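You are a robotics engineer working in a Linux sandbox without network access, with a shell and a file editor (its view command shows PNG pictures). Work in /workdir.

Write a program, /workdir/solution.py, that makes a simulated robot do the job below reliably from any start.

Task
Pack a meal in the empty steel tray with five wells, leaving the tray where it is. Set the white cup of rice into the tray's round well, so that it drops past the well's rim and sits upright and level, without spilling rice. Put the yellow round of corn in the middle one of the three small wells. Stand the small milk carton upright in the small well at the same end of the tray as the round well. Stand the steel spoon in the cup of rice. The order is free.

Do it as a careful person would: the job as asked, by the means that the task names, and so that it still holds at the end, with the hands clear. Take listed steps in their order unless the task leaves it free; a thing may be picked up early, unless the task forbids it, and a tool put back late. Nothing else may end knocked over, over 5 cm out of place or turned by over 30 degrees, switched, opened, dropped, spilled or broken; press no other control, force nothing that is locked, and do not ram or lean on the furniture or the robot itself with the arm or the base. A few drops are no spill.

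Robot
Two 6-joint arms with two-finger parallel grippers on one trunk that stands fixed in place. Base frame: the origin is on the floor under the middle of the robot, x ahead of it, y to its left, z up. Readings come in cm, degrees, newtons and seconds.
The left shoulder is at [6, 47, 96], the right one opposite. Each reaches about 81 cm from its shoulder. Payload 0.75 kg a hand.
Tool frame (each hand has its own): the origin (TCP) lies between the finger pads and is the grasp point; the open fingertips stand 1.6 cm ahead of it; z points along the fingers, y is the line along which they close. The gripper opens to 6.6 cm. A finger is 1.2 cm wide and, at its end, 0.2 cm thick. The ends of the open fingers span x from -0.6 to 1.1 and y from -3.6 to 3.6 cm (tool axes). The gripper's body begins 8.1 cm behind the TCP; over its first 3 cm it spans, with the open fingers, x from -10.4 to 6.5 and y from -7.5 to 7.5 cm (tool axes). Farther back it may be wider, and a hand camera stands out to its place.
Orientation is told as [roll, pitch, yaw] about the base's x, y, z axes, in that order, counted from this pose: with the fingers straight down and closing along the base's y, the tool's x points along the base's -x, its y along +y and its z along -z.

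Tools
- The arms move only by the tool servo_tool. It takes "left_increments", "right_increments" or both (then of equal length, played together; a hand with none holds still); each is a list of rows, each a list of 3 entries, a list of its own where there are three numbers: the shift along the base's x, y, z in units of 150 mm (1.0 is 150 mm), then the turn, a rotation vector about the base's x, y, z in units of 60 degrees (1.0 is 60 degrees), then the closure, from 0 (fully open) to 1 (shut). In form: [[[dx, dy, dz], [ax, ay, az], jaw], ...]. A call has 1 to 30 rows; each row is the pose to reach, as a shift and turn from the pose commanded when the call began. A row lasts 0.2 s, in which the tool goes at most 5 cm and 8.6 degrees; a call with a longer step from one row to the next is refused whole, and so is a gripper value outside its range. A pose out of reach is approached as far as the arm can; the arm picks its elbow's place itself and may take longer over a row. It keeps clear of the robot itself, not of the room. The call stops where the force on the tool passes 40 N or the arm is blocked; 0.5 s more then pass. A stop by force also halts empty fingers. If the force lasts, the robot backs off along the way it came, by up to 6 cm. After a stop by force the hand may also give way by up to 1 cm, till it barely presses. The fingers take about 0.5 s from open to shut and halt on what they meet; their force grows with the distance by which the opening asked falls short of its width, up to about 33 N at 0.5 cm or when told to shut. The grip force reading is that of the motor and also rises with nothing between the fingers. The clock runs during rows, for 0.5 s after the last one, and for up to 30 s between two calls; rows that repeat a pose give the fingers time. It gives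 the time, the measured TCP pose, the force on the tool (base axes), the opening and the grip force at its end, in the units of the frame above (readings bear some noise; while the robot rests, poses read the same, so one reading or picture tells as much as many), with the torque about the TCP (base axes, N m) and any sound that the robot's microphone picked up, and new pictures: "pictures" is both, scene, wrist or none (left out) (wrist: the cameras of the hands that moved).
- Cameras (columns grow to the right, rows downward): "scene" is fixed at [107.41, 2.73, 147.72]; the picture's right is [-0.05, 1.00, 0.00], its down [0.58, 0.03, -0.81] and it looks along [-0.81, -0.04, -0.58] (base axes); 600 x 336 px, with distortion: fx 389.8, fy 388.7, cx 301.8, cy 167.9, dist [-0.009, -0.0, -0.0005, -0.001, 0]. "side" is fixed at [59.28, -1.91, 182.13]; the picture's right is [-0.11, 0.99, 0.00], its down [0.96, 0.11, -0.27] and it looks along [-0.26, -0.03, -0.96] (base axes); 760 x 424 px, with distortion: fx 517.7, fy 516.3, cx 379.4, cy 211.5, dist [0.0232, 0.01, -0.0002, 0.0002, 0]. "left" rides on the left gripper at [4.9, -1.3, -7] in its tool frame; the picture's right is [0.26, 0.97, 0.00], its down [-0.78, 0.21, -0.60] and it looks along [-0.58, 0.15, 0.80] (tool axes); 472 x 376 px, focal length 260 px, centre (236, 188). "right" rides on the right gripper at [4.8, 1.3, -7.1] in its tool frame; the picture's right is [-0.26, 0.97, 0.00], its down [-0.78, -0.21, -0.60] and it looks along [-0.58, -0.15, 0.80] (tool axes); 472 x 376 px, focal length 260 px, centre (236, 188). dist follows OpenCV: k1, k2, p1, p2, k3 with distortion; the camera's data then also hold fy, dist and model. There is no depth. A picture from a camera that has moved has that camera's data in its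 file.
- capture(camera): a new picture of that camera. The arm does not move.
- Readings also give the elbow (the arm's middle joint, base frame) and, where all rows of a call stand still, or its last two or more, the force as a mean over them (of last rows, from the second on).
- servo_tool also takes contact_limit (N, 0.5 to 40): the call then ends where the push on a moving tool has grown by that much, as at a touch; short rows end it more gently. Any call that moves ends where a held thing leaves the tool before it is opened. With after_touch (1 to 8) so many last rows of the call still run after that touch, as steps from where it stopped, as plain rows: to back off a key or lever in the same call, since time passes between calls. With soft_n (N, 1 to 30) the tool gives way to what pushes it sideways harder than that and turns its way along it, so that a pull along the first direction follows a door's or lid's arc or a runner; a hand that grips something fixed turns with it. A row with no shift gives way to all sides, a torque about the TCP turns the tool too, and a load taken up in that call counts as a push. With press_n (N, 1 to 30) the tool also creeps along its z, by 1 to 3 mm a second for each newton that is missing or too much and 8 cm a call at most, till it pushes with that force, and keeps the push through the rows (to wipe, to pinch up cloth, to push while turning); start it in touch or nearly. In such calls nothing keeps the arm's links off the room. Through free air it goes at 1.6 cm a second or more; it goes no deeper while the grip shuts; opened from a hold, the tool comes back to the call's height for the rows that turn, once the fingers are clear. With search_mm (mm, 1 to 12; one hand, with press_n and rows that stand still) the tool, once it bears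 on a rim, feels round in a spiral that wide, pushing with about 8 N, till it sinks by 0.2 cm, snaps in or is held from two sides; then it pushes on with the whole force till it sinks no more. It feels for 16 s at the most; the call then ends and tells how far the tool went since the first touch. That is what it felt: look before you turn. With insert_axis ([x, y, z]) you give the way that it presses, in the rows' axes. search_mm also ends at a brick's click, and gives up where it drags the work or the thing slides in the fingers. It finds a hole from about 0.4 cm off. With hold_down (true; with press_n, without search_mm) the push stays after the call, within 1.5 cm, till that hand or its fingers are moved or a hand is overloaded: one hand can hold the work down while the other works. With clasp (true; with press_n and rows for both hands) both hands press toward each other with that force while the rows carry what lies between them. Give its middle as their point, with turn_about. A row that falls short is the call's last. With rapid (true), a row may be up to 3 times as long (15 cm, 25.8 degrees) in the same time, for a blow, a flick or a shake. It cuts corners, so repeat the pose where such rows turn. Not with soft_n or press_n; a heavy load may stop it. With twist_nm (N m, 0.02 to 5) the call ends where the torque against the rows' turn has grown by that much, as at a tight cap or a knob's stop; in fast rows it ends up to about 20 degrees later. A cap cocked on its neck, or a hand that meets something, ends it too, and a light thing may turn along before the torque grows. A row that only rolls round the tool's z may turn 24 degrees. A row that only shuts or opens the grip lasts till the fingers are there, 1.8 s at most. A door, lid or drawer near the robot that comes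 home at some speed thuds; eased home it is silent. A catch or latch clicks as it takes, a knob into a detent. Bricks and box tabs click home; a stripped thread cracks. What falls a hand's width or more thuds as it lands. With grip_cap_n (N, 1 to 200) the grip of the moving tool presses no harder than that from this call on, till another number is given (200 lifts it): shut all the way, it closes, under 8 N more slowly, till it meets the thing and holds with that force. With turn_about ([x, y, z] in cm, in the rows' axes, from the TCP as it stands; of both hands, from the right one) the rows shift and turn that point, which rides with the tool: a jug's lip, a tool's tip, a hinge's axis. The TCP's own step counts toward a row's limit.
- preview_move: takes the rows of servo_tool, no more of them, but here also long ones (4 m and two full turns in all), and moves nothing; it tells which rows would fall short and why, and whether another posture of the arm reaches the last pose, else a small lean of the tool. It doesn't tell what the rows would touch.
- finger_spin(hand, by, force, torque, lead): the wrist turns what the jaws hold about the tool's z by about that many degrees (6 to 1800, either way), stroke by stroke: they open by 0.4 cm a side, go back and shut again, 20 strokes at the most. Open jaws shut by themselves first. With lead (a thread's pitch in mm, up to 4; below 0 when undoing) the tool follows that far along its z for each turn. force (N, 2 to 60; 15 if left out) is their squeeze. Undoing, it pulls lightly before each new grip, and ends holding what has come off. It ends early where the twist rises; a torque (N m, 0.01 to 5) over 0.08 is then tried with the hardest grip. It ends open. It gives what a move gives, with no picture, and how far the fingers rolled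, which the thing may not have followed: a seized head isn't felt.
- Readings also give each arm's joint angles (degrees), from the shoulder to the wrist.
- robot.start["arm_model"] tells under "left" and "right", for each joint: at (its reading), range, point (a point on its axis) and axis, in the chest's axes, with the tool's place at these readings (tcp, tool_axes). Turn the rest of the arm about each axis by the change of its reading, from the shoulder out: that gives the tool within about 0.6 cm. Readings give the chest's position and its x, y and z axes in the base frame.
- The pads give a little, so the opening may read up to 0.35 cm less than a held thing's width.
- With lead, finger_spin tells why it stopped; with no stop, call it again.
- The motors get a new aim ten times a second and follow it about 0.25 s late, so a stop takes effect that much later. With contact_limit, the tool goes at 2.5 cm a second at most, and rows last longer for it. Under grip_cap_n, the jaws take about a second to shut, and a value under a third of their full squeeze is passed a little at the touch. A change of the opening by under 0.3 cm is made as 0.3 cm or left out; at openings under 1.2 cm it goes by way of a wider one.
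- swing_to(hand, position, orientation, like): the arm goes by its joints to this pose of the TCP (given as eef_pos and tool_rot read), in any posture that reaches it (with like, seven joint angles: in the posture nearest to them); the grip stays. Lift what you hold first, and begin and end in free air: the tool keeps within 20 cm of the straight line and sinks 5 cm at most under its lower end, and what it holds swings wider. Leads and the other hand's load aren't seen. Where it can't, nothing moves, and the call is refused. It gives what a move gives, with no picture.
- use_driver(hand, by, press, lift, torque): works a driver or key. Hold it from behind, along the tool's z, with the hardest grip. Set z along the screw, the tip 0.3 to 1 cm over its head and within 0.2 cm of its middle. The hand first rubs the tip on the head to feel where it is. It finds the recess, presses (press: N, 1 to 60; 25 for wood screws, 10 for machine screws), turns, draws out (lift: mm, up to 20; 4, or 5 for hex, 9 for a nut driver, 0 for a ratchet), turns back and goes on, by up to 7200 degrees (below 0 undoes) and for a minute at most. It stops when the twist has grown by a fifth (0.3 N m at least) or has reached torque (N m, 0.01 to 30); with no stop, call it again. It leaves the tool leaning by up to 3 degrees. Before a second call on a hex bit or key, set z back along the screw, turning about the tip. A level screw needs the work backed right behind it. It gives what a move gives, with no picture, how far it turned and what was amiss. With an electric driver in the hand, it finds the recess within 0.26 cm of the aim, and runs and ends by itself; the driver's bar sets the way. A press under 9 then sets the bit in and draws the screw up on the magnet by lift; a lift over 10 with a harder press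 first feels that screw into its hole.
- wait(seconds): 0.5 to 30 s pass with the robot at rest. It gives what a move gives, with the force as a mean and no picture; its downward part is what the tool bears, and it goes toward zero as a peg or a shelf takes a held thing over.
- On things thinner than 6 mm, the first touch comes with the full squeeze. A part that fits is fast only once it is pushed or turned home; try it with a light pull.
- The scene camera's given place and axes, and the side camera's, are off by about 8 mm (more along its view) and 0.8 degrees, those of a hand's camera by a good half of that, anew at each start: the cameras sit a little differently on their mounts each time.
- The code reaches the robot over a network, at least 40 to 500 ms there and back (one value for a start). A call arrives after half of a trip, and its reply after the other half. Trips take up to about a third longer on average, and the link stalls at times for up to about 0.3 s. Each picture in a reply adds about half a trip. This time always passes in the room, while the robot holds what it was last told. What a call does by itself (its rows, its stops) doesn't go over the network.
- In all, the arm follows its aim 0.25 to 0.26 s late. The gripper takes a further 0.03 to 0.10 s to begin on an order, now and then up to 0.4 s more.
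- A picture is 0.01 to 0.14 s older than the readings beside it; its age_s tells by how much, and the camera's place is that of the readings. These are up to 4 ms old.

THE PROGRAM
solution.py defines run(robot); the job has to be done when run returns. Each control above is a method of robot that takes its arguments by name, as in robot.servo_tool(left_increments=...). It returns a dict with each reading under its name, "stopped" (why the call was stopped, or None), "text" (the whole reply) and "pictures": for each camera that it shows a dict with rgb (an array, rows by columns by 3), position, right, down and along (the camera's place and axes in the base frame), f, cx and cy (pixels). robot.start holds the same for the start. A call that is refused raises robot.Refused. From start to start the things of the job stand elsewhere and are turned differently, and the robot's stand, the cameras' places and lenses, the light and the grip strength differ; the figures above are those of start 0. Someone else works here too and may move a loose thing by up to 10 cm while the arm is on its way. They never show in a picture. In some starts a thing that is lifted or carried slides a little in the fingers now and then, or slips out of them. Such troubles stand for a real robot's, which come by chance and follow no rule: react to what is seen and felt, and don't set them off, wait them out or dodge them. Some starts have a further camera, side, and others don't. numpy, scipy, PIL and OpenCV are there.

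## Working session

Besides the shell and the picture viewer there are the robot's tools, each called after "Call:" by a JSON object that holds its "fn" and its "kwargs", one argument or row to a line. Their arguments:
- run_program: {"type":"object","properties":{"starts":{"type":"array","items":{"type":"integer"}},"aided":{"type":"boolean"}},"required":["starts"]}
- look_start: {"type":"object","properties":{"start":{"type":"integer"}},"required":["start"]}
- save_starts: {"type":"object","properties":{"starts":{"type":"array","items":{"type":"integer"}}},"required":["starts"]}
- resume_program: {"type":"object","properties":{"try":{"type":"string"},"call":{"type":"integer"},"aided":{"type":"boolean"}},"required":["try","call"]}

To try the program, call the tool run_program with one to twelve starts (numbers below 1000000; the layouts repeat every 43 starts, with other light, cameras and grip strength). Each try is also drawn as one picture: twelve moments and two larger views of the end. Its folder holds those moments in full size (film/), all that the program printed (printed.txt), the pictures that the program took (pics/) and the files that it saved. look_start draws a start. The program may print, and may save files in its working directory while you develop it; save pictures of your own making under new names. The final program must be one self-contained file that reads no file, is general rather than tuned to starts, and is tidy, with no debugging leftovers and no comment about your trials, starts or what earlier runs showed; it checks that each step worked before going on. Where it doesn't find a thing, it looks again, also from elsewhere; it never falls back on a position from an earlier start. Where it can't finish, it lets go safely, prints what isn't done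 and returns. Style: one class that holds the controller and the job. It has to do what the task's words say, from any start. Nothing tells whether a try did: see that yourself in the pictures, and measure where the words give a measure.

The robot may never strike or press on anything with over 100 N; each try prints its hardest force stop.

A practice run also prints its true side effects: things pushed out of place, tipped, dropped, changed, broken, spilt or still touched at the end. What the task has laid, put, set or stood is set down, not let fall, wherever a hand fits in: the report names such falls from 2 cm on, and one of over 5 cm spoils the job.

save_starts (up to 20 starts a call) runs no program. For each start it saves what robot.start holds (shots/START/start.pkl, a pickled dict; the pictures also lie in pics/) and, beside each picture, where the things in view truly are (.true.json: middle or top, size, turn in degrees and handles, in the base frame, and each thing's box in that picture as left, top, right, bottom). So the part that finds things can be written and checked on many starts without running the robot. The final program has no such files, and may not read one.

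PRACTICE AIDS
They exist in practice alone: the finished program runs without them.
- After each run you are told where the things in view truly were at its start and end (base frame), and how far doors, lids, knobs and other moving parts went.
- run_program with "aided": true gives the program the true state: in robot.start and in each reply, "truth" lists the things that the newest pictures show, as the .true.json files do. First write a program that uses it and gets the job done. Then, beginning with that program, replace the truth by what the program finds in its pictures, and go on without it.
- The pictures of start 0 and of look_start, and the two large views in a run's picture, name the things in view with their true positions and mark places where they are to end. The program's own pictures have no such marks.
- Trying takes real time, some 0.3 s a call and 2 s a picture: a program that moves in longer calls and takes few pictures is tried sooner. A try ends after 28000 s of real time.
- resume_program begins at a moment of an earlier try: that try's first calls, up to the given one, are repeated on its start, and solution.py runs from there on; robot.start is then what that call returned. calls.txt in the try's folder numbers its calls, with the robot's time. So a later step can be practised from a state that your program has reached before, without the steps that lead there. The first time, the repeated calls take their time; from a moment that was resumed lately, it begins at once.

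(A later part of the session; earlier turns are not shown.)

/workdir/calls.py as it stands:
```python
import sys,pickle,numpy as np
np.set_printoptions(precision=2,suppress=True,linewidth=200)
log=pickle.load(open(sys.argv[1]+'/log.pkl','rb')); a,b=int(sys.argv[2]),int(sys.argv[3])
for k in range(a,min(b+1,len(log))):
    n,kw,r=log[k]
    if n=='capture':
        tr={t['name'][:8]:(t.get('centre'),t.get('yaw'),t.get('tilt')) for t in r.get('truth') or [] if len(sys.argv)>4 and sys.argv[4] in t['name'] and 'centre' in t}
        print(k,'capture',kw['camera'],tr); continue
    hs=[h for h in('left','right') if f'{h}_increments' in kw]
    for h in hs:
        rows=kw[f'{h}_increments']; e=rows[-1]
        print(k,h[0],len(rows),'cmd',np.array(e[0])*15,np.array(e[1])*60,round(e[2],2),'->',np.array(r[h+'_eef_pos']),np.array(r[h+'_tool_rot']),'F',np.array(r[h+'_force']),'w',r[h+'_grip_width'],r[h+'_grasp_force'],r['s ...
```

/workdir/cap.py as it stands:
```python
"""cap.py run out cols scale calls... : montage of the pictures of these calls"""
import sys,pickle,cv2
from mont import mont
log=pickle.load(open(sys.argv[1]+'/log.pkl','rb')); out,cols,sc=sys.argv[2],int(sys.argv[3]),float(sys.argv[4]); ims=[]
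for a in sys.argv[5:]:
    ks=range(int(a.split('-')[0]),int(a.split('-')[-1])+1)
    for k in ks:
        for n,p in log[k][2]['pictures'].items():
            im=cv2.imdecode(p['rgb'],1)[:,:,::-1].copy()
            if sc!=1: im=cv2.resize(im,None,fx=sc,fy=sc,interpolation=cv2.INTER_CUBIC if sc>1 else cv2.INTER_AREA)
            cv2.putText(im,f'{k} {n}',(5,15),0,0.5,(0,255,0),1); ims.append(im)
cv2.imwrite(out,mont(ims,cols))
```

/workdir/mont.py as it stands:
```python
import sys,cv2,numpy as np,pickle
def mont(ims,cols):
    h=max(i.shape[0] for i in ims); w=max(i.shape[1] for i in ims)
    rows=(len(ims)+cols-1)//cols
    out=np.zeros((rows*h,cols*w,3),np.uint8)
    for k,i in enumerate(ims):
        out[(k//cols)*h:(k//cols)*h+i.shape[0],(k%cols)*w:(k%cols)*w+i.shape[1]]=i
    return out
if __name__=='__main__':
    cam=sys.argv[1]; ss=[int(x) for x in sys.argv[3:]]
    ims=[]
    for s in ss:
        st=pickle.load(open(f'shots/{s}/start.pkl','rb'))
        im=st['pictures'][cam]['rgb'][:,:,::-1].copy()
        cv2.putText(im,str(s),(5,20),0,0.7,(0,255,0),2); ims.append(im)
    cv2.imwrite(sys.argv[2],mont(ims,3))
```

Call:
{"fn": "run_program", "kwargs": {
  "starts": [3,6,10,11,12,13,14,15],
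  "aided": true
}}

```text
start 3: the program ran to its end; ended at 398 s after 183 calls; force stops 0; side effects: none; picture: runs/015_start3/film.png
truly, at the start (base frame, cm): rice measuring cup middle [43.4, -33.7, 88.5], turned -156.0 degrees; left meal tray round well top [52.7, 10.3, 85.3], turned -174.0 degrees; corn round middle [40.2, 18.7, 86.8], turned 89.0 degrees; left meal tray middle small well top [63.5, 2.8, 85.3], turned -174.0 degrees; small plain milk carton middle [33.9, 15.9, 89.7], turned -164.0 degrees; left meal tray corner well top [62.5, 12.0, 85.3], turned -174.0 degrees; tasting spoon middle [31.9, 2.7, 85.2], turned 79.0 degrees; counter cloth middle [39.4, 31.9, 85.1], its own corners [[49.5, 25.9, 85.1], [49.4, 26.1, 85.3], [29.4, 26.4, 85.2], [29.4, 26.1, 85.1]], 52% lying open; steel meal tray middle [58.1, 2.2, 87.3], turned -174.0 degrees
truly, at the end (base frame, cm): rice measuring cup middle [52.7, 10.4, 88.9], turned -150.0 degrees; left meal tray round well top [52.5, 10.4, 85.3], turned -174.0 degrees; corn round middle [63.5, 2.9, 87.1], turned 142.0 degrees; left meal tray middle small well top [63.3, 2.9, 85.3], turned -174.0 degrees; small plain milk carton middle [62.5, 12.0, 90.1], turned -180.0 degrees; left meal tray corner well top [62.3, 12.1, 85.3], turned -174.0 degrees; tasting spoon middle [53.2, 6.0, 92.7], turned 82.0 degrees; counter cloth middle [39.4, 31.9, 85.1], its own corners [[49.5, 25.9, 85.1], [49.4, 26.1, 85.3], [29.4, 26.4, 85.2], [29.4, 26.1, 85.1]], 52% lying open; label printer start button middle [58.3, 40.0, 93.2], slid to -0.0 (shut 0.0, open 0.5); cup sealer lever middle [65.2, -45.0, 110.3], turned to -0.0 degrees (shut 0.0, open 63.0)
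truly, parts that move: label printer start button slides from 0 (shut) to 5 (open) mm: -0 at the start, -0 to -0 on the way, -0 at the end; cup sealer lever turns from 0 (shut) to 63 (open) degrees: -0 at the start, -0 to -0 on the way, -0 at the end; packing counter third column first drawer slides from 0 (shut) to 432 (open) mm: 0 at the start, 0 to 0 on the way, 0 at the end; sealing film roll turns from 0 (shut) to 360 (open) degrees: 0 at the start, 0 to 0 on the way, 0 at the end; cup sealer switch turns from 0 (shut) to 90 (open) degrees: 0 at the start, 0 to 0 on the way, 0 at the end

start 6: the program ran to its end; ended at 380 s after 190 calls; force stops 0; side effects: none; picture: runs/015_start6/film.png
truly, at the start (base frame, cm): rice measuring cup middle [49.4, -26.8, 88.5], turned 173.0 degrees; left meal tray round well top [64.0, -6.6, 85.3], turned -31.0 degrees; corn round middle [53.3, 26.4, 86.8], turned 23.0 degrees; left meal tray middle small well top [60.0, 5.9, 85.3], turned -31.0 degrees; small plain milk carton middle [40.5, 20.6, 89.7], turned -4.0 degrees; left meal tray corner well top [55.1, -2.0, 85.3], turned -31.0 degrees; tasting spoon middle [37.2, -1.4, 85.2], turned 96.0 degrees; counter cloth middle [44.4, 36.8, 85.1], its own corners [[54.5, 30.9, 85.1], [54.4, 31.1, 85.3], [34.4, 31.4, 85.2], [34.5, 31.1, 85.1]], 52% lying open; steel meal tray middle [64.6, 3.1, 87.3], turned -31.0 degrees
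truly, at the end (base frame, cm): rice measuring cup middle [63.7, -6.5, 88.9], turned 168.0 degrees; left meal tray round well top [64.0, -6.6, 85.3], turned -31.0 degrees; corn round middle [60.4, 5.9, 87.1], turned 38.0 degrees; left meal tray middle small well top [60.0, 6.0, 85.3], turned -31.0 degrees; small plain milk carton middle [55.5, -2.0, 90.1], turned -29.0 degrees; left meal tray corner well top [55.1, -2.0, 85.3], turned -31.0 degrees; tasting spoon middle [62.1, -10.1, 93.5], turned 78.0 degrees; counter cloth middle [44.4, 36.8, 85.1], its own corners [[54.5, 30.9, 85.1], [54.4, 31.1, 85.3], [34.4, 31.4, 85.2], [34.5, 31.1, 85.1]], 52% lying open; cup sealer switch middle [53.7, -54.5, 89.0], turned to 0.0 degrees (shut 0.0, open 90.0); label printer start button middle [63.3, 45.0, 93.2], slid to -0.0 (shut 0.0, open 0.5); cup sealer lever middle [70.2, -40.0, 110.3], turned to -0.0 degrees (shut 0.0, open 63.0)
truly, parts that move: label printer start button slides from 0 (shut) to 5 (open) mm: -0 at the start, -0 to -0 on the way, -0 at the end; cup sealer switch turns from 0 (shut) to 90 (open) degrees: 0 at the start, 0 to 0 on the way, 0 at the end; cup sealer lever turns from 0 (shut) to 63 (open) degrees: -0 at the start, -0 to -0 on the way, -0 at the end; packing counter third column first drawer slides from 0 (shut) to 432 (open) mm: 0 at the start, 0 to 0 on the way, 0 at the end; sealing film roll turns from 0 (shut) to 360 (open) degrees: 0 at the start, 0 to 0 on the way, 0 at the end

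start 10: the program ran to its end; ended at 616 s after 262 calls; force stops 0; side effects: none; picture: runs/015_start10/film.png
truly, at the start (base frame, cm): rice measuring cup middle [38.1, -36.9, 88.5], turned 154.0 degrees; left meal tray round well top [69.6, -13.1, 85.3], turned 80.0 degrees; corn round middle [54.7, 13.7, 86.8], turned -76.0 degrees; left meal tray middle small well top [59.4, -21.5, 85.3], turned 80.0 degrees; small plain milk carton middle [36.7, 4.1, 89.7], turned -66.0 degrees; left meal tray corner well top [68.6, -23.1, 85.3], turned 80.0 degrees; tasting spoon middle [35.1, -12.4, 85.2], turned -85.0 degrees; steel meal tray middle [60.3, -16.2, 87.3], turned 80.0 degrees; cup sealer lever middle [65.2, -45.0, 110.3], turned to -0.0 degrees (shut 0.0, open 63.0); counter cloth middle [39.4, 31.8, 85.1], its own corners [[49.5, 25.9, 85.1], [49.4, 26.1, 85.3], [29.4, 26.4, 85.2], [29.5, 26.1, 85.1]], 52% lying open; cup sealer switch middle [48.7, -59.5, 89.0], turned to 0.0 degrees (shut 0.0, open 90.0)
truly, at the end (base frame, cm): rice measuring cup middle [69.1, -13.1, 88.9], turned 136.0 degrees; left meal tray round well top [69.3, -13.2, 85.3], turned 80.0 degrees; corn round middle [54.7, 13.7, 86.8], turned -76.0 degrees; small plain milk carton middle [68.5, -23.2, 90.1], turned -100.0 degrees; left meal tray corner well top [68.3, -23.2, 85.3], turned 80.0 degrees; tasting spoon middle [65.2, -12.0, 93.2], turned -32.0 degrees; counter cloth middle [39.4, 31.8, 85.1], its own corners [[49.5, 25.9, 85.1], [49.4, 26.1, 85.3], [29.4, 26.4, 85.2], [29.5, 26.1, 85.1]], 52% lying open; label printer start button middle [58.3, 40.0, 93.2], slid to -0.0 (shut 0.0, open 0.5); cup sealer lever middle [65.2, -45.0, 110.3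], turned to -0.0 degrees (shut 0.0, open 63.0); cup sealer switch middle [48.7, -59.5, 89.0], turned to 0.0 degrees (shut 0.0, open 90.0)
truly, parts that move: cup sealer lever turns from 0 (shut) to 63 (open) degrees: -0 at the start, -0 to -0 on the way, -0 at the end; cup sealer switch turns from 0 (shut) to 90 (open) degrees: 0 at the start, 0 to 0 on the way, 0 at the end; label printer start button slides from 0 (shut) to 5 (open) mm: -0 at the start, -0 to -0 on the way, -0 at the end; packing counter third column first drawer slides from 0 (shut) to 432 (open) mm: 0 at the start, 0 to 0 on the way, 0 at the end; sealing film roll turns from 0 (shut) to 360 (open) degrees: 0 at the start, 0 to 0 on the way, 0 at the end

start 11: the program ran to its end; ended at 311 s after 154 calls; force stops 0; side effects: none; picture: runs/015_start11/film.png
truly, at the start (base frame, cm): rice measuring cup middle [36.4, -23.7, 88.5], turned -100.0 degrees; left meal tray round well top [40.0, -4.6, 85.3], turned -90.0 degrees; corn round middle [41.9, 18.0, 86.8], turned 104.0 degrees; left meal tray middle small well top [48.6, 5.4, 85.3], turned -90.0 degrees; small plain milk carton middle [34.6, 15.8, 89.7], turned 28.0 degrees; left meal tray corner well top [39.3, 5.4, 85.3], turned -90.0 degrees; tasting spoon middle [35.9, -14.3, 85.2], turned 176.0 degrees; steel meal tray middle [48.6, 0.0, 87.3], turned -90.0 degrees; counter cloth middle [39.4, 31.8, 85.1], its own corners [[49.5, 25.9, 85.1], [49.4, 26.1, 85.3], [29.4, 26.4, 85.2], [29.5, 26.1, 85.1]], 52% lying open; cup sealer lever middle [65.2, -45.0, 110.3], turned to -0.0 degrees (shut 0.0, open 63.0)
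truly, at the end (base frame, cm): rice measuring cup middle [40.1, -4.5, 88.9], turned -101.0 degrees; left meal tray round well top [40.0, -4.6, 85.3], turned -90.0 degrees; corn round middle [48.6, 5.4, 87.1], turned 168.0 degrees; left meal tray middle small well top [48.6, 5.4, 85.3], turned -90.0 degrees; small plain milk carton middle [39.5, 5.4, 90.1], turned 91.0 degrees; tasting spoon middle [44.7, -5.2, 93.2], turned 171.0 degrees; counter cloth middle [39.4, 31.8, 85.1], its own corners [[49.5, 25.9, 85.1], [49.4, 26.1, 85.3], [29.4, 26.4, 85.2], [29.5, 26.1, 85.1]], 52% lying open; label printer start button middle [58.3, 40.0, 93.2], slid to -0.0 (shut 0.0, open 0.5); cup sealer lever middle [65.2, -45.0, 110.3], turned to -0.0 degrees (shut 0.0, open 63.0); cup sealer switch middle [48.7, -59.5, 89.0], turned to 0.0 degrees (shut 0.0, open 90.0)
truly, parts that move: cup sealer lever turns from 0 (shut) to 63 (open) degrees: -0 at the start, -0 to -0 on the way, -0 at the end; label printer start button slides from 0 (shut) to 5 (open) mm: -0 at the start, -0 to -0 on the way, -0 at the end; cup sealer switch turns from 0 (shut) to 90 (open) degrees: 0 at the start, 0 to 0 on the way, 0 at the end; packing counter third column first drawer slides from 0 (shut) to 432 (open) mm: 0 at the start, 0 to 0 on the way, 0 at the end

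start 12: the program ran to its end; ended at 376 s after 156 calls; force stops 0; side effects: none; picture: runs/015_start12/film.png
truly, at the start (base frame, cm): rice measuring cup middle [47.5, -17.3, 88.5], turned -91.0 degrees; left meal tray round well top [47.6, 0.4, 85.3], turned -90.0 degrees; corn round middle [54.2, 22.5, 86.8], turned -52.0 degrees; left meal tray middle small well top [56.2, 10.4, 85.3], turned -90.0 degrees; small plain milk carton middle [43.3, 19.6, 89.7], turned 5.0 degrees; left meal tray corner well top [46.9, 10.4, 85.3], turned -90.0 degrees; tasting spoon middle [38.2, -0.4, 85.2], turned 90.0 degrees; counter cloth middle [44.4, 36.8, 85.1], its own corners [[54.5, 30.9, 85.1], [54.4, 31.1, 85.3], [34.4, 31.4, 85.2], [34.5, 31.1, 85.1]], 52% lying open; steel meal tray middle [56.2, 5.0, 87.3], turned -90.0 degrees
truly, at the end (base frame, cm): rice measuring cup middle [48.2, 0.6, 88.9], turned -90.0 degrees; left meal tray round well top [47.9, 0.5, 85.3], turned -89.0 degrees; corn round middle [56.6, 10.4, 87.1], turned -39.0 degrees; left meal tray middle small well top [56.4, 10.6, 85.3], turned -89.0 degrees; small plain milk carton middle [47.3, 10.5, 90.1], turned 2.0 degrees; left meal tray corner well top [47.1, 10.5, 85.3], turned -89.0 degrees; tasting spoon middle [44.2, 1.3, 93.3], turned -11.0 degrees; counter cloth middle [44.4, 36.8, 85.1], its own corners [[54.5, 30.9, 85.1], [54.4, 31.1, 85.3], [34.4, 31.4, 85.2], [34.5, 31.1, 85.1]], 52% lying open; cup sealer switch middle [53.7, -54.5, 89.0], turned to 0.0 degrees (shut 0.0, open 90.0); cup sealer lever middle [70.2, -40.0, 110.3], turned to -0.0 degrees (shut 0.0, open 63.0); label printer start button middle [63.3, 45.0, 93.2], slid to -0.0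 (shut 0.0, open 0.5)
truly, parts that move: label printer start button slides from 0 (shut) to 5 (open) mm: -0 at the start, -0 to -0 on the way, -0 at the end; cup sealer switch turns from 0 (shut) to 90 (open) degrees: 0 at the start, 0 to 0 on the way, 0 at the end; cup sealer lever turns from 0 (shut) to 63 (open) degrees: -0 at the start, -0 to -0 on the way, -0 at the end; packing counter third column first drawer slides from 0 (shut) to 432 (open) mm: 0 at the start, 0 to 0 on the way, 0 at the end

start 13: the program ran to its end; ended at 322 s after 158 calls; force stops 0; side effects: none; picture: runs/015_start13/film.png
truly, at the start (base frame, cm): rice measuring cup middle [41.5, -34.0, 88.5], turned -122.0 degrees; left meal tray round well top [49.0, -6.1, 85.3], turned -102.0 degrees; corn round middle [40.1, 19.6, 86.8], turned -94.0 degrees; left meal tray middle small well top [59.5, 1.9, 85.3], turned -102.0 degrees; small plain milk carton middle [31.5, 14.5, 89.7], turned -126.0 degrees; left meal tray corner well top [50.4, 3.8, 85.3], turned -102.0 degrees; tasting spoon middle [34.7, -17.5, 85.2], turned 58.0 degrees; counter cloth middle [39.4, 31.8, 85.1], its own corners [[49.5, 25.9, 85.1], [49.4, 26.1, 85.3], [29.4, 26.4, 85.2], [29.5, 26.1, 85.1]], 52% lying open; steel meal tray middle [58.4, -3.4, 87.3], turned -102.0 degrees; cup sealer lever middle [65.2, -45.0, 110.3], turned to -0.0 degrees (shut 0.0, open 63.0)
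truly, at the end (base frame, cm): rice measuring cup middle [49.4, -5.7, 88.9], turned -134.0 degrees; left meal tray round well top [49.2, -5.9, 85.3], turned -102.0 degrees; corn round middle [59.9, 2.2, 87.1], turned -85.0 degrees; left meal tray middle small well top [59.7, 2.1, 85.3], turned -102.0 degrees; small plain milk carton middle [50.3, 4.0, 90.1], turned -103.0 degrees; left meal tray corner well top [50.7, 4.0, 85.3], turned -102.0 degrees; tasting spoon middle [53.7, -7.1, 92.9], turned 152.0 degrees; counter cloth middle [39.4, 31.8, 85.1], its own corners [[49.5, 25.9, 85.1], [49.4, 26.1, 85.3], [29.4, 26.4, 85.2], [29.5, 26.1, 85.1]], 52% lying open; label printer start button middle [58.3, 40.0, 93.2], slid to -0.0 (shut 0.0, open 0.5); cup sealer lever middle [65.2, -45.0, 110.3], turned to -0.0 degrees (shut 0.0, open 63.0); cup sealer switch middle [48.7, -59.5, 89.0], turned to 0.0 degrees (shut 0.0, open 90.0)
truly, parts that move: cup sealer lever turns from 0 (shut) to 63 (open) degrees: -0 at the start, -0 to -0 on the way, -0 at the end; label printer start button slides from 0 (shut) to 5 (open) mm: -0 at the start, -0 to -0 on the way, -0 at the end; cup sealer switch turns from 0 (shut) to 90 (open) degrees: 0 at the start, 0 to 0 on the way, 0 at the end; packing counter third column first drawer slides from 0 (shut) to 432 (open) mm: 0 at the start, 0 to 0 on the way, 0 at the end; sealing film roll turns from 0 (shut) to 360 (open) degrees: 0 at the start, 0 to 0 on the way, 0 at the end

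start 14: the program ran to its end; ended at 363 s after 178 calls; force stops 1, the hardest at 40 N; side effects: none; picture: runs/015_start14/film.png
truly, at the start (base frame, cm): rice measuring cup middle [38.4, -24.9, 88.5], turned 37.0 degrees; left meal tray round well top [46.4, -4.8, 85.3], turned -90.0 degrees; corn round middle [50.9, 30.1, 86.8], turned 59.0 degrees; left meal tray middle small well top [55.0, 5.2, 85.3], turned -90.0 degrees; small plain milk carton middle [33.8, 17.2, 89.7], turned 13.0 degrees; left meal tray corner well top [45.7, 5.2, 85.3], turned -90.0 degrees; tasting spoon middle [32.2, -7.3, 85.2], turned -70.0 degrees; steel meal tray middle [55.0, -0.2, 87.3], turned -90.0 degrees; counter cloth middle [39.3, 41.9, 85.1], its own corners [[49.5, 35.9, 85.1], [49.4, 36.1, 85.3], [29.4, 36.4, 85.2], [29.4, 36.1, 85.1]], 52% lying open; cup sealer lever middle [65.2, -35.0, 110.3], turned to -0.0 degrees (shut 0.0, open 63.0)
truly, at the end (base frame, cm): rice measuring cup middle [47.4, -5.3, 88.9], turned 35.0 degrees; left meal tray round well top [47.1, -5.5, 85.3], turned -90.0 degrees; corn round middle [55.4, 4.5, 87.1], turned 69.0 degrees; left meal tray middle small well top [55.7, 4.6, 85.3], turned -90.0 degrees; small plain milk carton middle [46.1, 4.5, 90.1], turned 0.0 degrees; left meal tray corner well top [46.4, 4.5, 85.3], turned -90.0 degrees; tasting spoon middle [45.8, -1.2, 92.8], turned -72.0 degrees; counter cloth middle [39.3, 41.9, 85.1], its own corners [[49.5, 35.9, 85.1], [49.4, 36.1, 85.3], [29.4, 36.4, 85.2], [29.4, 36.1, 85.1]], 52% lying open; cup sealer switch middle [48.7, -49.5, 89.0], turned to 0.0 degrees (shut 0.0, open 90.0); cup sealer lever middle [65.2, -35.0, 110.3],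 turned to -0.0 degrees (shut 0.0, open 63.0); label printer start button middle [58.3, 50.0, 93.2], slid to -0.0 (shut 0.0, open 0.5)
truly, parts that move: cup sealer lever turns from 0 (shut) to 63 (open) degrees: -0 at the start, -0 to -0 on the way, -0 at the end; label printer start button slides from 0 (shut) to 5 (open) mm: -0 at the start, -0 to -0 on the way, -0 at the end; cup sealer switch turns from 0 (shut) to 90 (open) degrees: 0 at the start, 0 to 0 on the way, 0 at the end; packing counter third column first drawer slides from 0 (shut) to 432 (open) mm: 0 at the start, 0 to 0 on the way, 0 at the end; sealing film roll turns from 0 (shut) to 360 (open) degrees: 0 at the start, 0 to 0 on the way, 0 at the end

start 15: the program ran to its end; ended at 379 s after 188 calls; force stops 0; side effects: none; picture: runs/015_start15/film.png
truly, at the start (base frame, cm): rice measuring cup middle [39.7, -38.6, 88.5], turned -143.0 degrees; left meal tray round well top [60.2, -21.7, 85.3], turned -60.0 degrees; corn round middle [47.0, 14.2, 86.8], turned -9.0 degrees; left meal tray middle small well top [62.6, -8.7, 85.3], turned -60.0 degrees; small plain milk carton middle [40.3, 4.1, 89.7], turned -148.0 degrees; left meal tray corner well top [54.5, -13.4, 85.3], turned -60.0 degrees; tasting spoon middle [36.7, -9.4, 85.2], turned -83.0 degrees; counter cloth middle [44.4, 26.8, 85.1], its own corners [[54.5, 20.9, 85.1], [54.4, 21.1, 85.3], [34.4, 21.4, 85.2], [34.5, 21.1, 85.1]], 52% lying open
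truly, at the end (base frame, cm): rice measuring cup middle [60.5, -21.8, 88.9], turned -116.0 degrees; left meal tray round well top [60.2, -21.7, 85.3], turned -60.0 degrees; corn round middle [62.6, -8.8, 87.1], turned -45.0 degrees; left meal tray middle small well top [62.6, -8.7, 85.3], turned -60.0 degrees; small plain milk carton middle [54.4, -13.6, 90.1], turned -149.0 degrees; left meal tray corner well top [54.6, -13.4, 85.3], turned -60.0 degrees; tasting spoon middle [62.7, -17.9, 92.9], turned -117.0 degrees; counter cloth middle [44.4, 26.8, 85.1], its own corners [[54.5, 20.9, 85.1], [54.4, 21.1, 85.3], [34.4, 21.4, 85.2], [34.5, 21.1, 85.1]], 52% lying open; label printer start button middle [63.3, 35.0, 93.2], slid to -0.0 (shut 0.0, open 0.5)
truly, parts that move: label printer start button slides from 0 (shut) to 5 (open) mm: -0 at the start, -0 to -0 on the way, -0 at the end; packing counter third column first drawer slides from 0 (shut) to 432 (open) mm: 0 at the start, 0 to 0 on the way, 0 at the end; cup sealer lever turns from 0 (shut) to 63 (open) degrees: -0 at the start, -0 to -0 on the way, -0 at the end; sealing film roll turns from 0 (shut) to 360 (open) degrees: 0 at the start, 0 to 0 on the way, 0 at the end; cup sealer switch turns from 0 (shut) to 90 (open) degrees: 0 at the start, 0 to 0 on the way, 0 at the end
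```

```bash
cd /workdir && python rep.py runs/015* | cut -c1-190 | head -90; echo; grep -n corn runs/015_start10/out.txt | cut -c1-170 | head -40
```

```text
== 015_start3 corn 0.2 z87.1 t0|cup 0.2 z88.9 t0|cart 0.2 z90.1 t0|spoon r4.4 z92.7 t59 minlik 0.32 The meal is packed. cpu 55 t 398.2
== 015_start6 corn 0.4 z87.1 t0|cup 0.3 z88.9 t0|cart 0.4 z90.1 t0|spoon r3.9 z93.5 t108 minlik 0.38 The meal is packed. cpu 55 t 380.4
   [28 t64] doubt carton [40.99 20.94 89.69] y-4 t0 TRUE d[ 0.49  0.34 -0.01] y-4 t0 0.37
== 015_start10 corn 35.6 z86.8 t0|cup 0.2 z88.9 t0|cart 0.2 z90.1 t0|spoon r4.1 z93.2 t114 minlik 0.28 Not done: the corn. cpu 121 t 616.0
   [27 t61] doubt spoon [ 35.69 -12.62  85.39] y-85 t0 TRUE d[ 0.59 -0.22  0.19] y-85 t3 0.36
   [59 t156] doubt corn [55.44 13.62 87.06] y-1 t0 TRUE d[ 0.74 -0.08  0.26] y-76 t0 0.21
   Setback: the corn is no longer where it was.
   [76 t197] doubt corn [55.42 13.61 87.06] y-2 t2 TRUE d[ 0.72 -0.09  0.26] y-76 t0 0.18
   Setback: the corn is no longer where it was.
   [92 t238] doubt corn [55.41 13.62 87.05] y1 t2 TRUE d[ 0.71 -0.08  0.25] y-76 t0 0.16
   Setback: the corn is no longer where it was.
   [108 t278] doubt corn [55.42 13.66 87.06] y4 t2 TRUE d[ 0.72 -0.04  0.26] y-76 t0 0.16
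   Setback: the corn is no longer where it was.
   [125 t320] doubt corn [55.4  13.66 87.05] y2 t3 TRUE d[ 0.7  -0.04  0.25] y-76 t0 0.16
   Setback: the corn is no longer where it was.
   [141 t360] doubt corn [55.41 13.63 87.06] y-0 t3 TRUE d[ 0.71 -0.07  0.26] y-76 t0 0.16
   Setback: the corn is no longer where it was.
   [158 t402] doubt corn [55.38 13.63 87.05] y-2 t3 TRUE d[ 0.68 -0.07  0.25] y-76 t0 0.19
   Setback: the corn is no longer where it was.
== 015_start11 corn 0.0 z87.1 t0|cup 0.1 z88.9 t0|cart 0.2 z90.1 t0|spoon r4.7 z93.2 t62 minlik 0.42 The meal is packed. cpu 47 t 311.0
   [94 t195] load carton [37.07 16.85 98.65] y17 t70 TRUE d[2.47 0.95 1.85] y28 t2 0.34 [ 7.01 -0.03 -5.3   0.97 70.45  0.45] 3.09
   [99 t204] load carton [39.31  2.53 98.98] y88 t68 TRUE d[ 0.21 -0.07  0.08] y92 t69 0.33 [ -6.7   -0.2    5.2    0.69 -67.97  -0.4 ] 3.07
== 015_start12 corn 0.3 z87.1 t0|cup 0.3 z88.9 t0|cart 0.2 z90.1 t0|spoon r4.1 z93.3 t115 minlik 0.34 The meal is packed. cpu 48 t 375.9
== 015_start13 corn 0.2 z87.1 t0|cup 0.3 z88.9 t0|cart 0.4 z90.1 t0|spoon r4.5 z92.9 t61 minlik 0.32 The meal is packed. cpu 44 t 322.2
== 015_start14 corn 0.3 z87.1 t0|cup 0.4 z88.9 t0|cart 0.3 z90.1 t0|spoon r4.4 z92.8 t58 minlik 0.49 The meal is packed. cpu 52 t 363.2
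   [50 t113] stop left stopped in row 6 (left hand): the force on the tool passed its limit at 40 N (the readings [39.9 46.4 40.1  1.5 75.  18.8]
   [131 t267] stop right stopped in row 6 (right hand): the held thing left the tool; the commanded pose is now the [ 63.2  39.1  61.3  -9.3  91.  137.4]
   Setback: the right arm stopped in row 6 (right hand): the held thing left the tool.
== 015_start15 corn 0.1 z87.1 t0|cup 0.3 z88.9 t0|cart 0.3 z90.1 t0|spoon r4.5 z92.9 t60 minlik 0.33 The meal is packed. cpu 46 t 379.2

1:[27 t61] believe corn [55.   13.51 86.79] y-1 t0 TRUE d[ 0.3  -0.19 -0.01] y-76 t0 0.49
6:[52 t131] plan corn left m0.87 pick[54.88 14.01 88.33] t15 put[42.37 -2.5  88.34] t15 e0 RELAY
7:[55 t151] rival corn [55.46 13.55 86.81] y0 t0 TRUE d[ 0.76 -0.15  0.01] y-76 t0 0.42
8:[55 t151] believe corn [55.46 13.55 86.94] y-1 t0 TRUE d[ 0.76 -0.15  0.14] y-76 t0 0.43
9:[59 t156] rival corn [54.01 13.63 86.8 ] y-0 t0 TRUE d[-0.69 -0.07 -0.  ] y-76 t0 0.13
10:[59 t156] doubt corn [55.44 13.62 87.06] y-1 t0 TRUE d[ 0.74 -0.08  0.26] y-76 t0 0.21
11:Setback: the corn is no longer where it was.
12:[69 t176] believe corn [55.21 13.95 86.85] y-2 t2 TRUE d[0.51 0.25 0.05] y-76 t0 0.58
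13:[69 t176] plan corn left m0.87 pick[55.16 14.46 88.39] t15 put[42.37 -2.5  88.34] t15 e0 RELAY
14:[72 t192] rival corn [55.46 13.57 86.81] y0 t0 TRUE d[ 0.76 -0.13  0.01] y-76 t0 0.41
15:[72 t192] believe corn [55.41 13.57 87.01] y-2 t2 TRUE d[ 0.71 -0.13  0.21] y-76 t0 0.41
16:[76 t197] rival corn [55.42 13.65 86.83] y0 t0 TRUE d[ 0.72 -0.05  0.03] y-76 t0 0.22
17:[76 t197] doubt corn [55.42 13.61 87.06] y-2 t2 TRUE d[ 0.72 -0.09  0.26] y-76 t0 0.18
18:Setback: the corn is no longer where it was.
19:[86 t216] believe corn [55.23 13.94 86.83] y1 t2 TRUE d[0.53 0.24 0.03] y-76 t0 0.57
20:[86 t216] plan corn left m0.87 pick[55.15 14.44 88.37] t15 put[42.37 -2.5  88.34] t15 e0 RELAY
21:[89 t234] rival corn [55.46 13.6  86.81] y0 t0 TRUE d[ 0.76 -0.1   0.01] y-76 t0 0.39
22:[89 t234] believe corn [55.41 13.6  86.99] y1 t2 TRUE d[ 0.71 -0.1   0.19] y-76 t0 0.40
23:[92 t238] rival corn [55.59 15.06 86.79] y-0 t0 TRUE d[ 0.89  1.36 -0.01] y-76 t0 0.10
24:[92 t238] doubt corn [55.41 13.62 87.05] y1 t2 TRUE d[ 0.71 -0.08  0.25] y-76 t0 0.16
25:Setback: the corn is no longer where it was.
26:[102 t257] believe corn [55.23 13.95 86.82] y4 t2 TRUE d[0.53 0.25 0.02] y-76 t0 0.58
27:[102 t257] plan corn left m0.87 pick[55.13 14.44 88.36] t15 put[42.37 -2.5  88.34] t15 e0 RELAY
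28:[105 t274] rival corn [55.45 13.63 86.81] y0 t0 TRUE d[ 0.75 -0.07  0.01] y-76 t0 0.38
29:[105 t274] believe corn [55.41 13.63 86.99] y4 t2 TRUE d[ 0.71 -0.07  0.19] y-76 t0 0.40
30:[108 t278] rival corn [54.13 13.08 86.8 ] y0 t0 TRUE d[-0.57 -0.62 -0.  ] y-76 t0 0.15
31:[108 t278] doubt corn [55.42 13.66 87.06] y4 t2 TRUE d[ 0.72 -0.04  0.26] y-76 t0 0.16
32:Setback: the corn is no longer where it was.
33:[118 t297] believe corn [55.21 13.95 86.84] y2 t3 TRUE d[0.51 0.25 0.04] y-76 t0 0.58
34:[118 t297] plan corn left m0.87 pick[55.13 14.45 88.38] t15 put[42.37 -2.5  88.34] t15 e0 RELAY
35:[121 t315] rival corn [55.45 13.65 86.82] y-0 t0 TRUE d[ 0.75 -0.05  0.02] y-76 t0 0.38
36:[121 t315] believe corn [55.4  13.64 87.  ] y2 t3 TRUE d[ 0.7  -0.06  0.2 ] y-76 t0 0.40
37:[125 t320] rival corn [55.4  13.7  86.83] y-0 t0 TRUE d[0.7  0.   0.03] y-76 t0 0.11
38:[125 t320] doubt corn [55.4  13.66 87.05] y2 t3 TRUE d[ 0.7  -0.04  0.25] y-76 t0 0.16
39:Setback: the corn is no longer where it was.
40:[135 t340] believe corn [55.21 13.94 86.82] y-0 t3 TRUE d[0.51 0.24 0.02] y-76 t0 0.57
41:[135 t340] plan corn left m0.87 pick[55.15 14.45 88.36] t15 put[42.37 -2.5  88.34] t15 e0 RELAY
42:[138 t356] rival corn [55.44 13.63 86.82] y0 t0 TRUE d[ 0.74 -0.07  0.02] y-76 t0 0.41
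43:[138 t356] believe corn [55.39 13.62 86.99] y-0 t3 TRUE d[ 0.69 -0.08  0.19] y-76 t0 0.42
44:[141 t360] rival corn [55.59 15.08 86.79] y-0 t0 TRUE d[ 0.89  1.38 -0.01] y-76 t0 0.10
```

```bash
cd /workdir && python cap.py runs/015_start10 v/a.png 3 1 55 59 && python cap.py runs/015_start11 v/b.png 3 1 94 97-99 && python - <<'E'
import cv2,numpy as np
from mont import mont
cv2.imwrite('v/c.png',mont([cv2.imread('v/a.png'),cv2.imread('v/b.png')],1))
E
python calls.py runs/015_start14 40 58 | cut -c1-220; sed -n 5,16p runs/015_start14/out.txt | cut -c1-170
```

```text
40 capture scene {}
41 capture side {}
42 capture left {}
43 l 5 cmd [ 0.62 -0.91 -1.46] [ 0.8  -1.04  5.41] 1.0 -> [55.12  5.54 94.61] [ -0.8 -23.1 -38.8] F [-26.8  24.4  -7.3] w 4.64 3.5  
44 l 5 cmd [ 0.01  0.05 -2.37] [0.12 0.1  0.07] 1.0 -> [55.19  5.5  92.4 ] [ -0.5 -23.2 -38.8] F [-17.4  16.4  -2.8] w 4.64 2.7  
45 l 5 cmd [-0.06  0.1  -2.66] [-0.02  0.35  0.01] 1.0 -> [55.01  5.54 90.02] [ -0.7 -23.3 -38.7] F [ 6.3 -5.7  6.8] w 4.64 3.1  
46 l 2 cmd [ 0.12  0.07 -0.28] [0.18 0.31 0.05] 1.0 -> [54.98  5.56 89.76] [ -0.8 -23.  -38.8] F [-18.5  15.    1.3] w 4.66 3.2  
47 l 3 cmd [0. 0. 0.] [0. 0. 0.] 0.19 -> [54.98  5.52 89.7 ] [ -0.8 -23.1 -38.8] F [ 9.5 -9.   2.3] w 5.34 0.2  
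48 l 10 cmd [-1.21  1.04  9.  ] [0. 0. 0.] 0.19 -> [53.88  6.49 95.34] [ -0.8 -19.7 -38.8] F [-2.7  1.  -9.5] w 5.34 0.1  
49 l 3 cmd [0. 0. 0.] [0. 0. 0.] 0.0 -> [53.86  6.49 95.22] [ -0.8 -19.8 -38.8] F [ 17.1 -14.3   6.6] w 6.6 0.1  
50 l 25 cmd [-3.04  1.34  5.19] [-48.43  41.96 130.4 ] 0.0 -> [53.32  6.77 95.29] [ -7.7 -17.  -19.7] F [-24.   22.3  -8.1] w 6.6 0.1 stopped in row 6 (left hand): the force on the tool passed its limit at 40 N (the read
51 l 23 cmd [-2.27  0.92  8.46] [-39.42  32.56 116.27] 0.0 -> [ 51.41   7.31 101.82] [-12.6  20.7 103.3] F [ 25.8 -22.9   8.4] w 6.6 0.0  
52 capture left {}
53 capture scene {}
54 capture side {}
55 l 25 cmd [-24.45  25.5   11.13] [  30.03  -20.63 -151.27] 0.0 -> [ 27.08  32.51 115.42] [ -1.8   1.  -49.5] F [10.8 -7.6 10.3] w 6.6 0.0  
56 l 2 cmd [-0.05  0.05 -0.97] [ 0.02  0.04 -0.29] 0.0 -> [ 26.9   32.75 114.48] [ -2.    1.4 -49.6] F [10.2 -9.3 11. ] w 6.6 0.0  
57 r 12 cmd [  9.08   3.32 -12.51] [  5.51 -13.14 -50.74] 0.0 -> [ 35.63 -29.53 102.14] [  2.7 -13.7  -3.3] F [ 1.3 -0.2  7.4] w 6.6 0.1  
58 capture right {}
[26 t60] plan corn left m1.00 pick[51.4  29.99 88.94] t25 put[55.45  5.05 89.82] t25 e0.6 
[28 t77] rival corn [51.37 30.01 86.8 ] y-0 t0 TRUE d[ 0.47 -0.09  0.  ] y59 t0 0.50
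[28 t77] believe corn [51.36 30.03 86.84] y-1 t0 TRUE d[ 0.46 -0.07  0.04] y59 t0 0.50
[31 t81] rival corn [51.36 30.04 86.83] y0 t0 TRUE d[ 0.46 -0.06  0.03] y59 t0 0.49
[31 t81] believe corn [51.3  30.09 86.92] y-1 t0 TRUE d[ 0.4  -0.01  0.12] y59 t0 0.49
[35 t87] at grip corn [ 0.06  0.09 -0.09  0.08  0.19  0.44]
[36 t90] shut corn 4.69 4.40
[38 t92] load corn [51.45 30.07 93.88] y-1 t2 TRUE d[ 0.45 -0.13  0.08] y60 t2 0.53 [-0.2   0.21  0.06 -0.32 -0.1   0.24] 4.69
[42 t97] load corn [54.76  5.98 94.16] y-1 t2 TRUE d[ 0.46 -0.12 -0.04] y63 t2 0.45 [ 0.03 -0.01  0.27  0.13 -2.48 -0.06] 4.64
[42 t97] put plan corn left m0.98 pick[54.79  5.93 96.53] t25 put[55.41  5.02 90.07] t25 e0.6 
[46 t104] at put corn [-0.14 -0.06  0.02 -0.06 -0.02 -0.18] 1.30
[50 t113] stop left stopped in row 6 (left hand): the force on the tool passed its limit at 40 N (the readings [39.9 46.4 40.1  1.5 75.  18.8]
```

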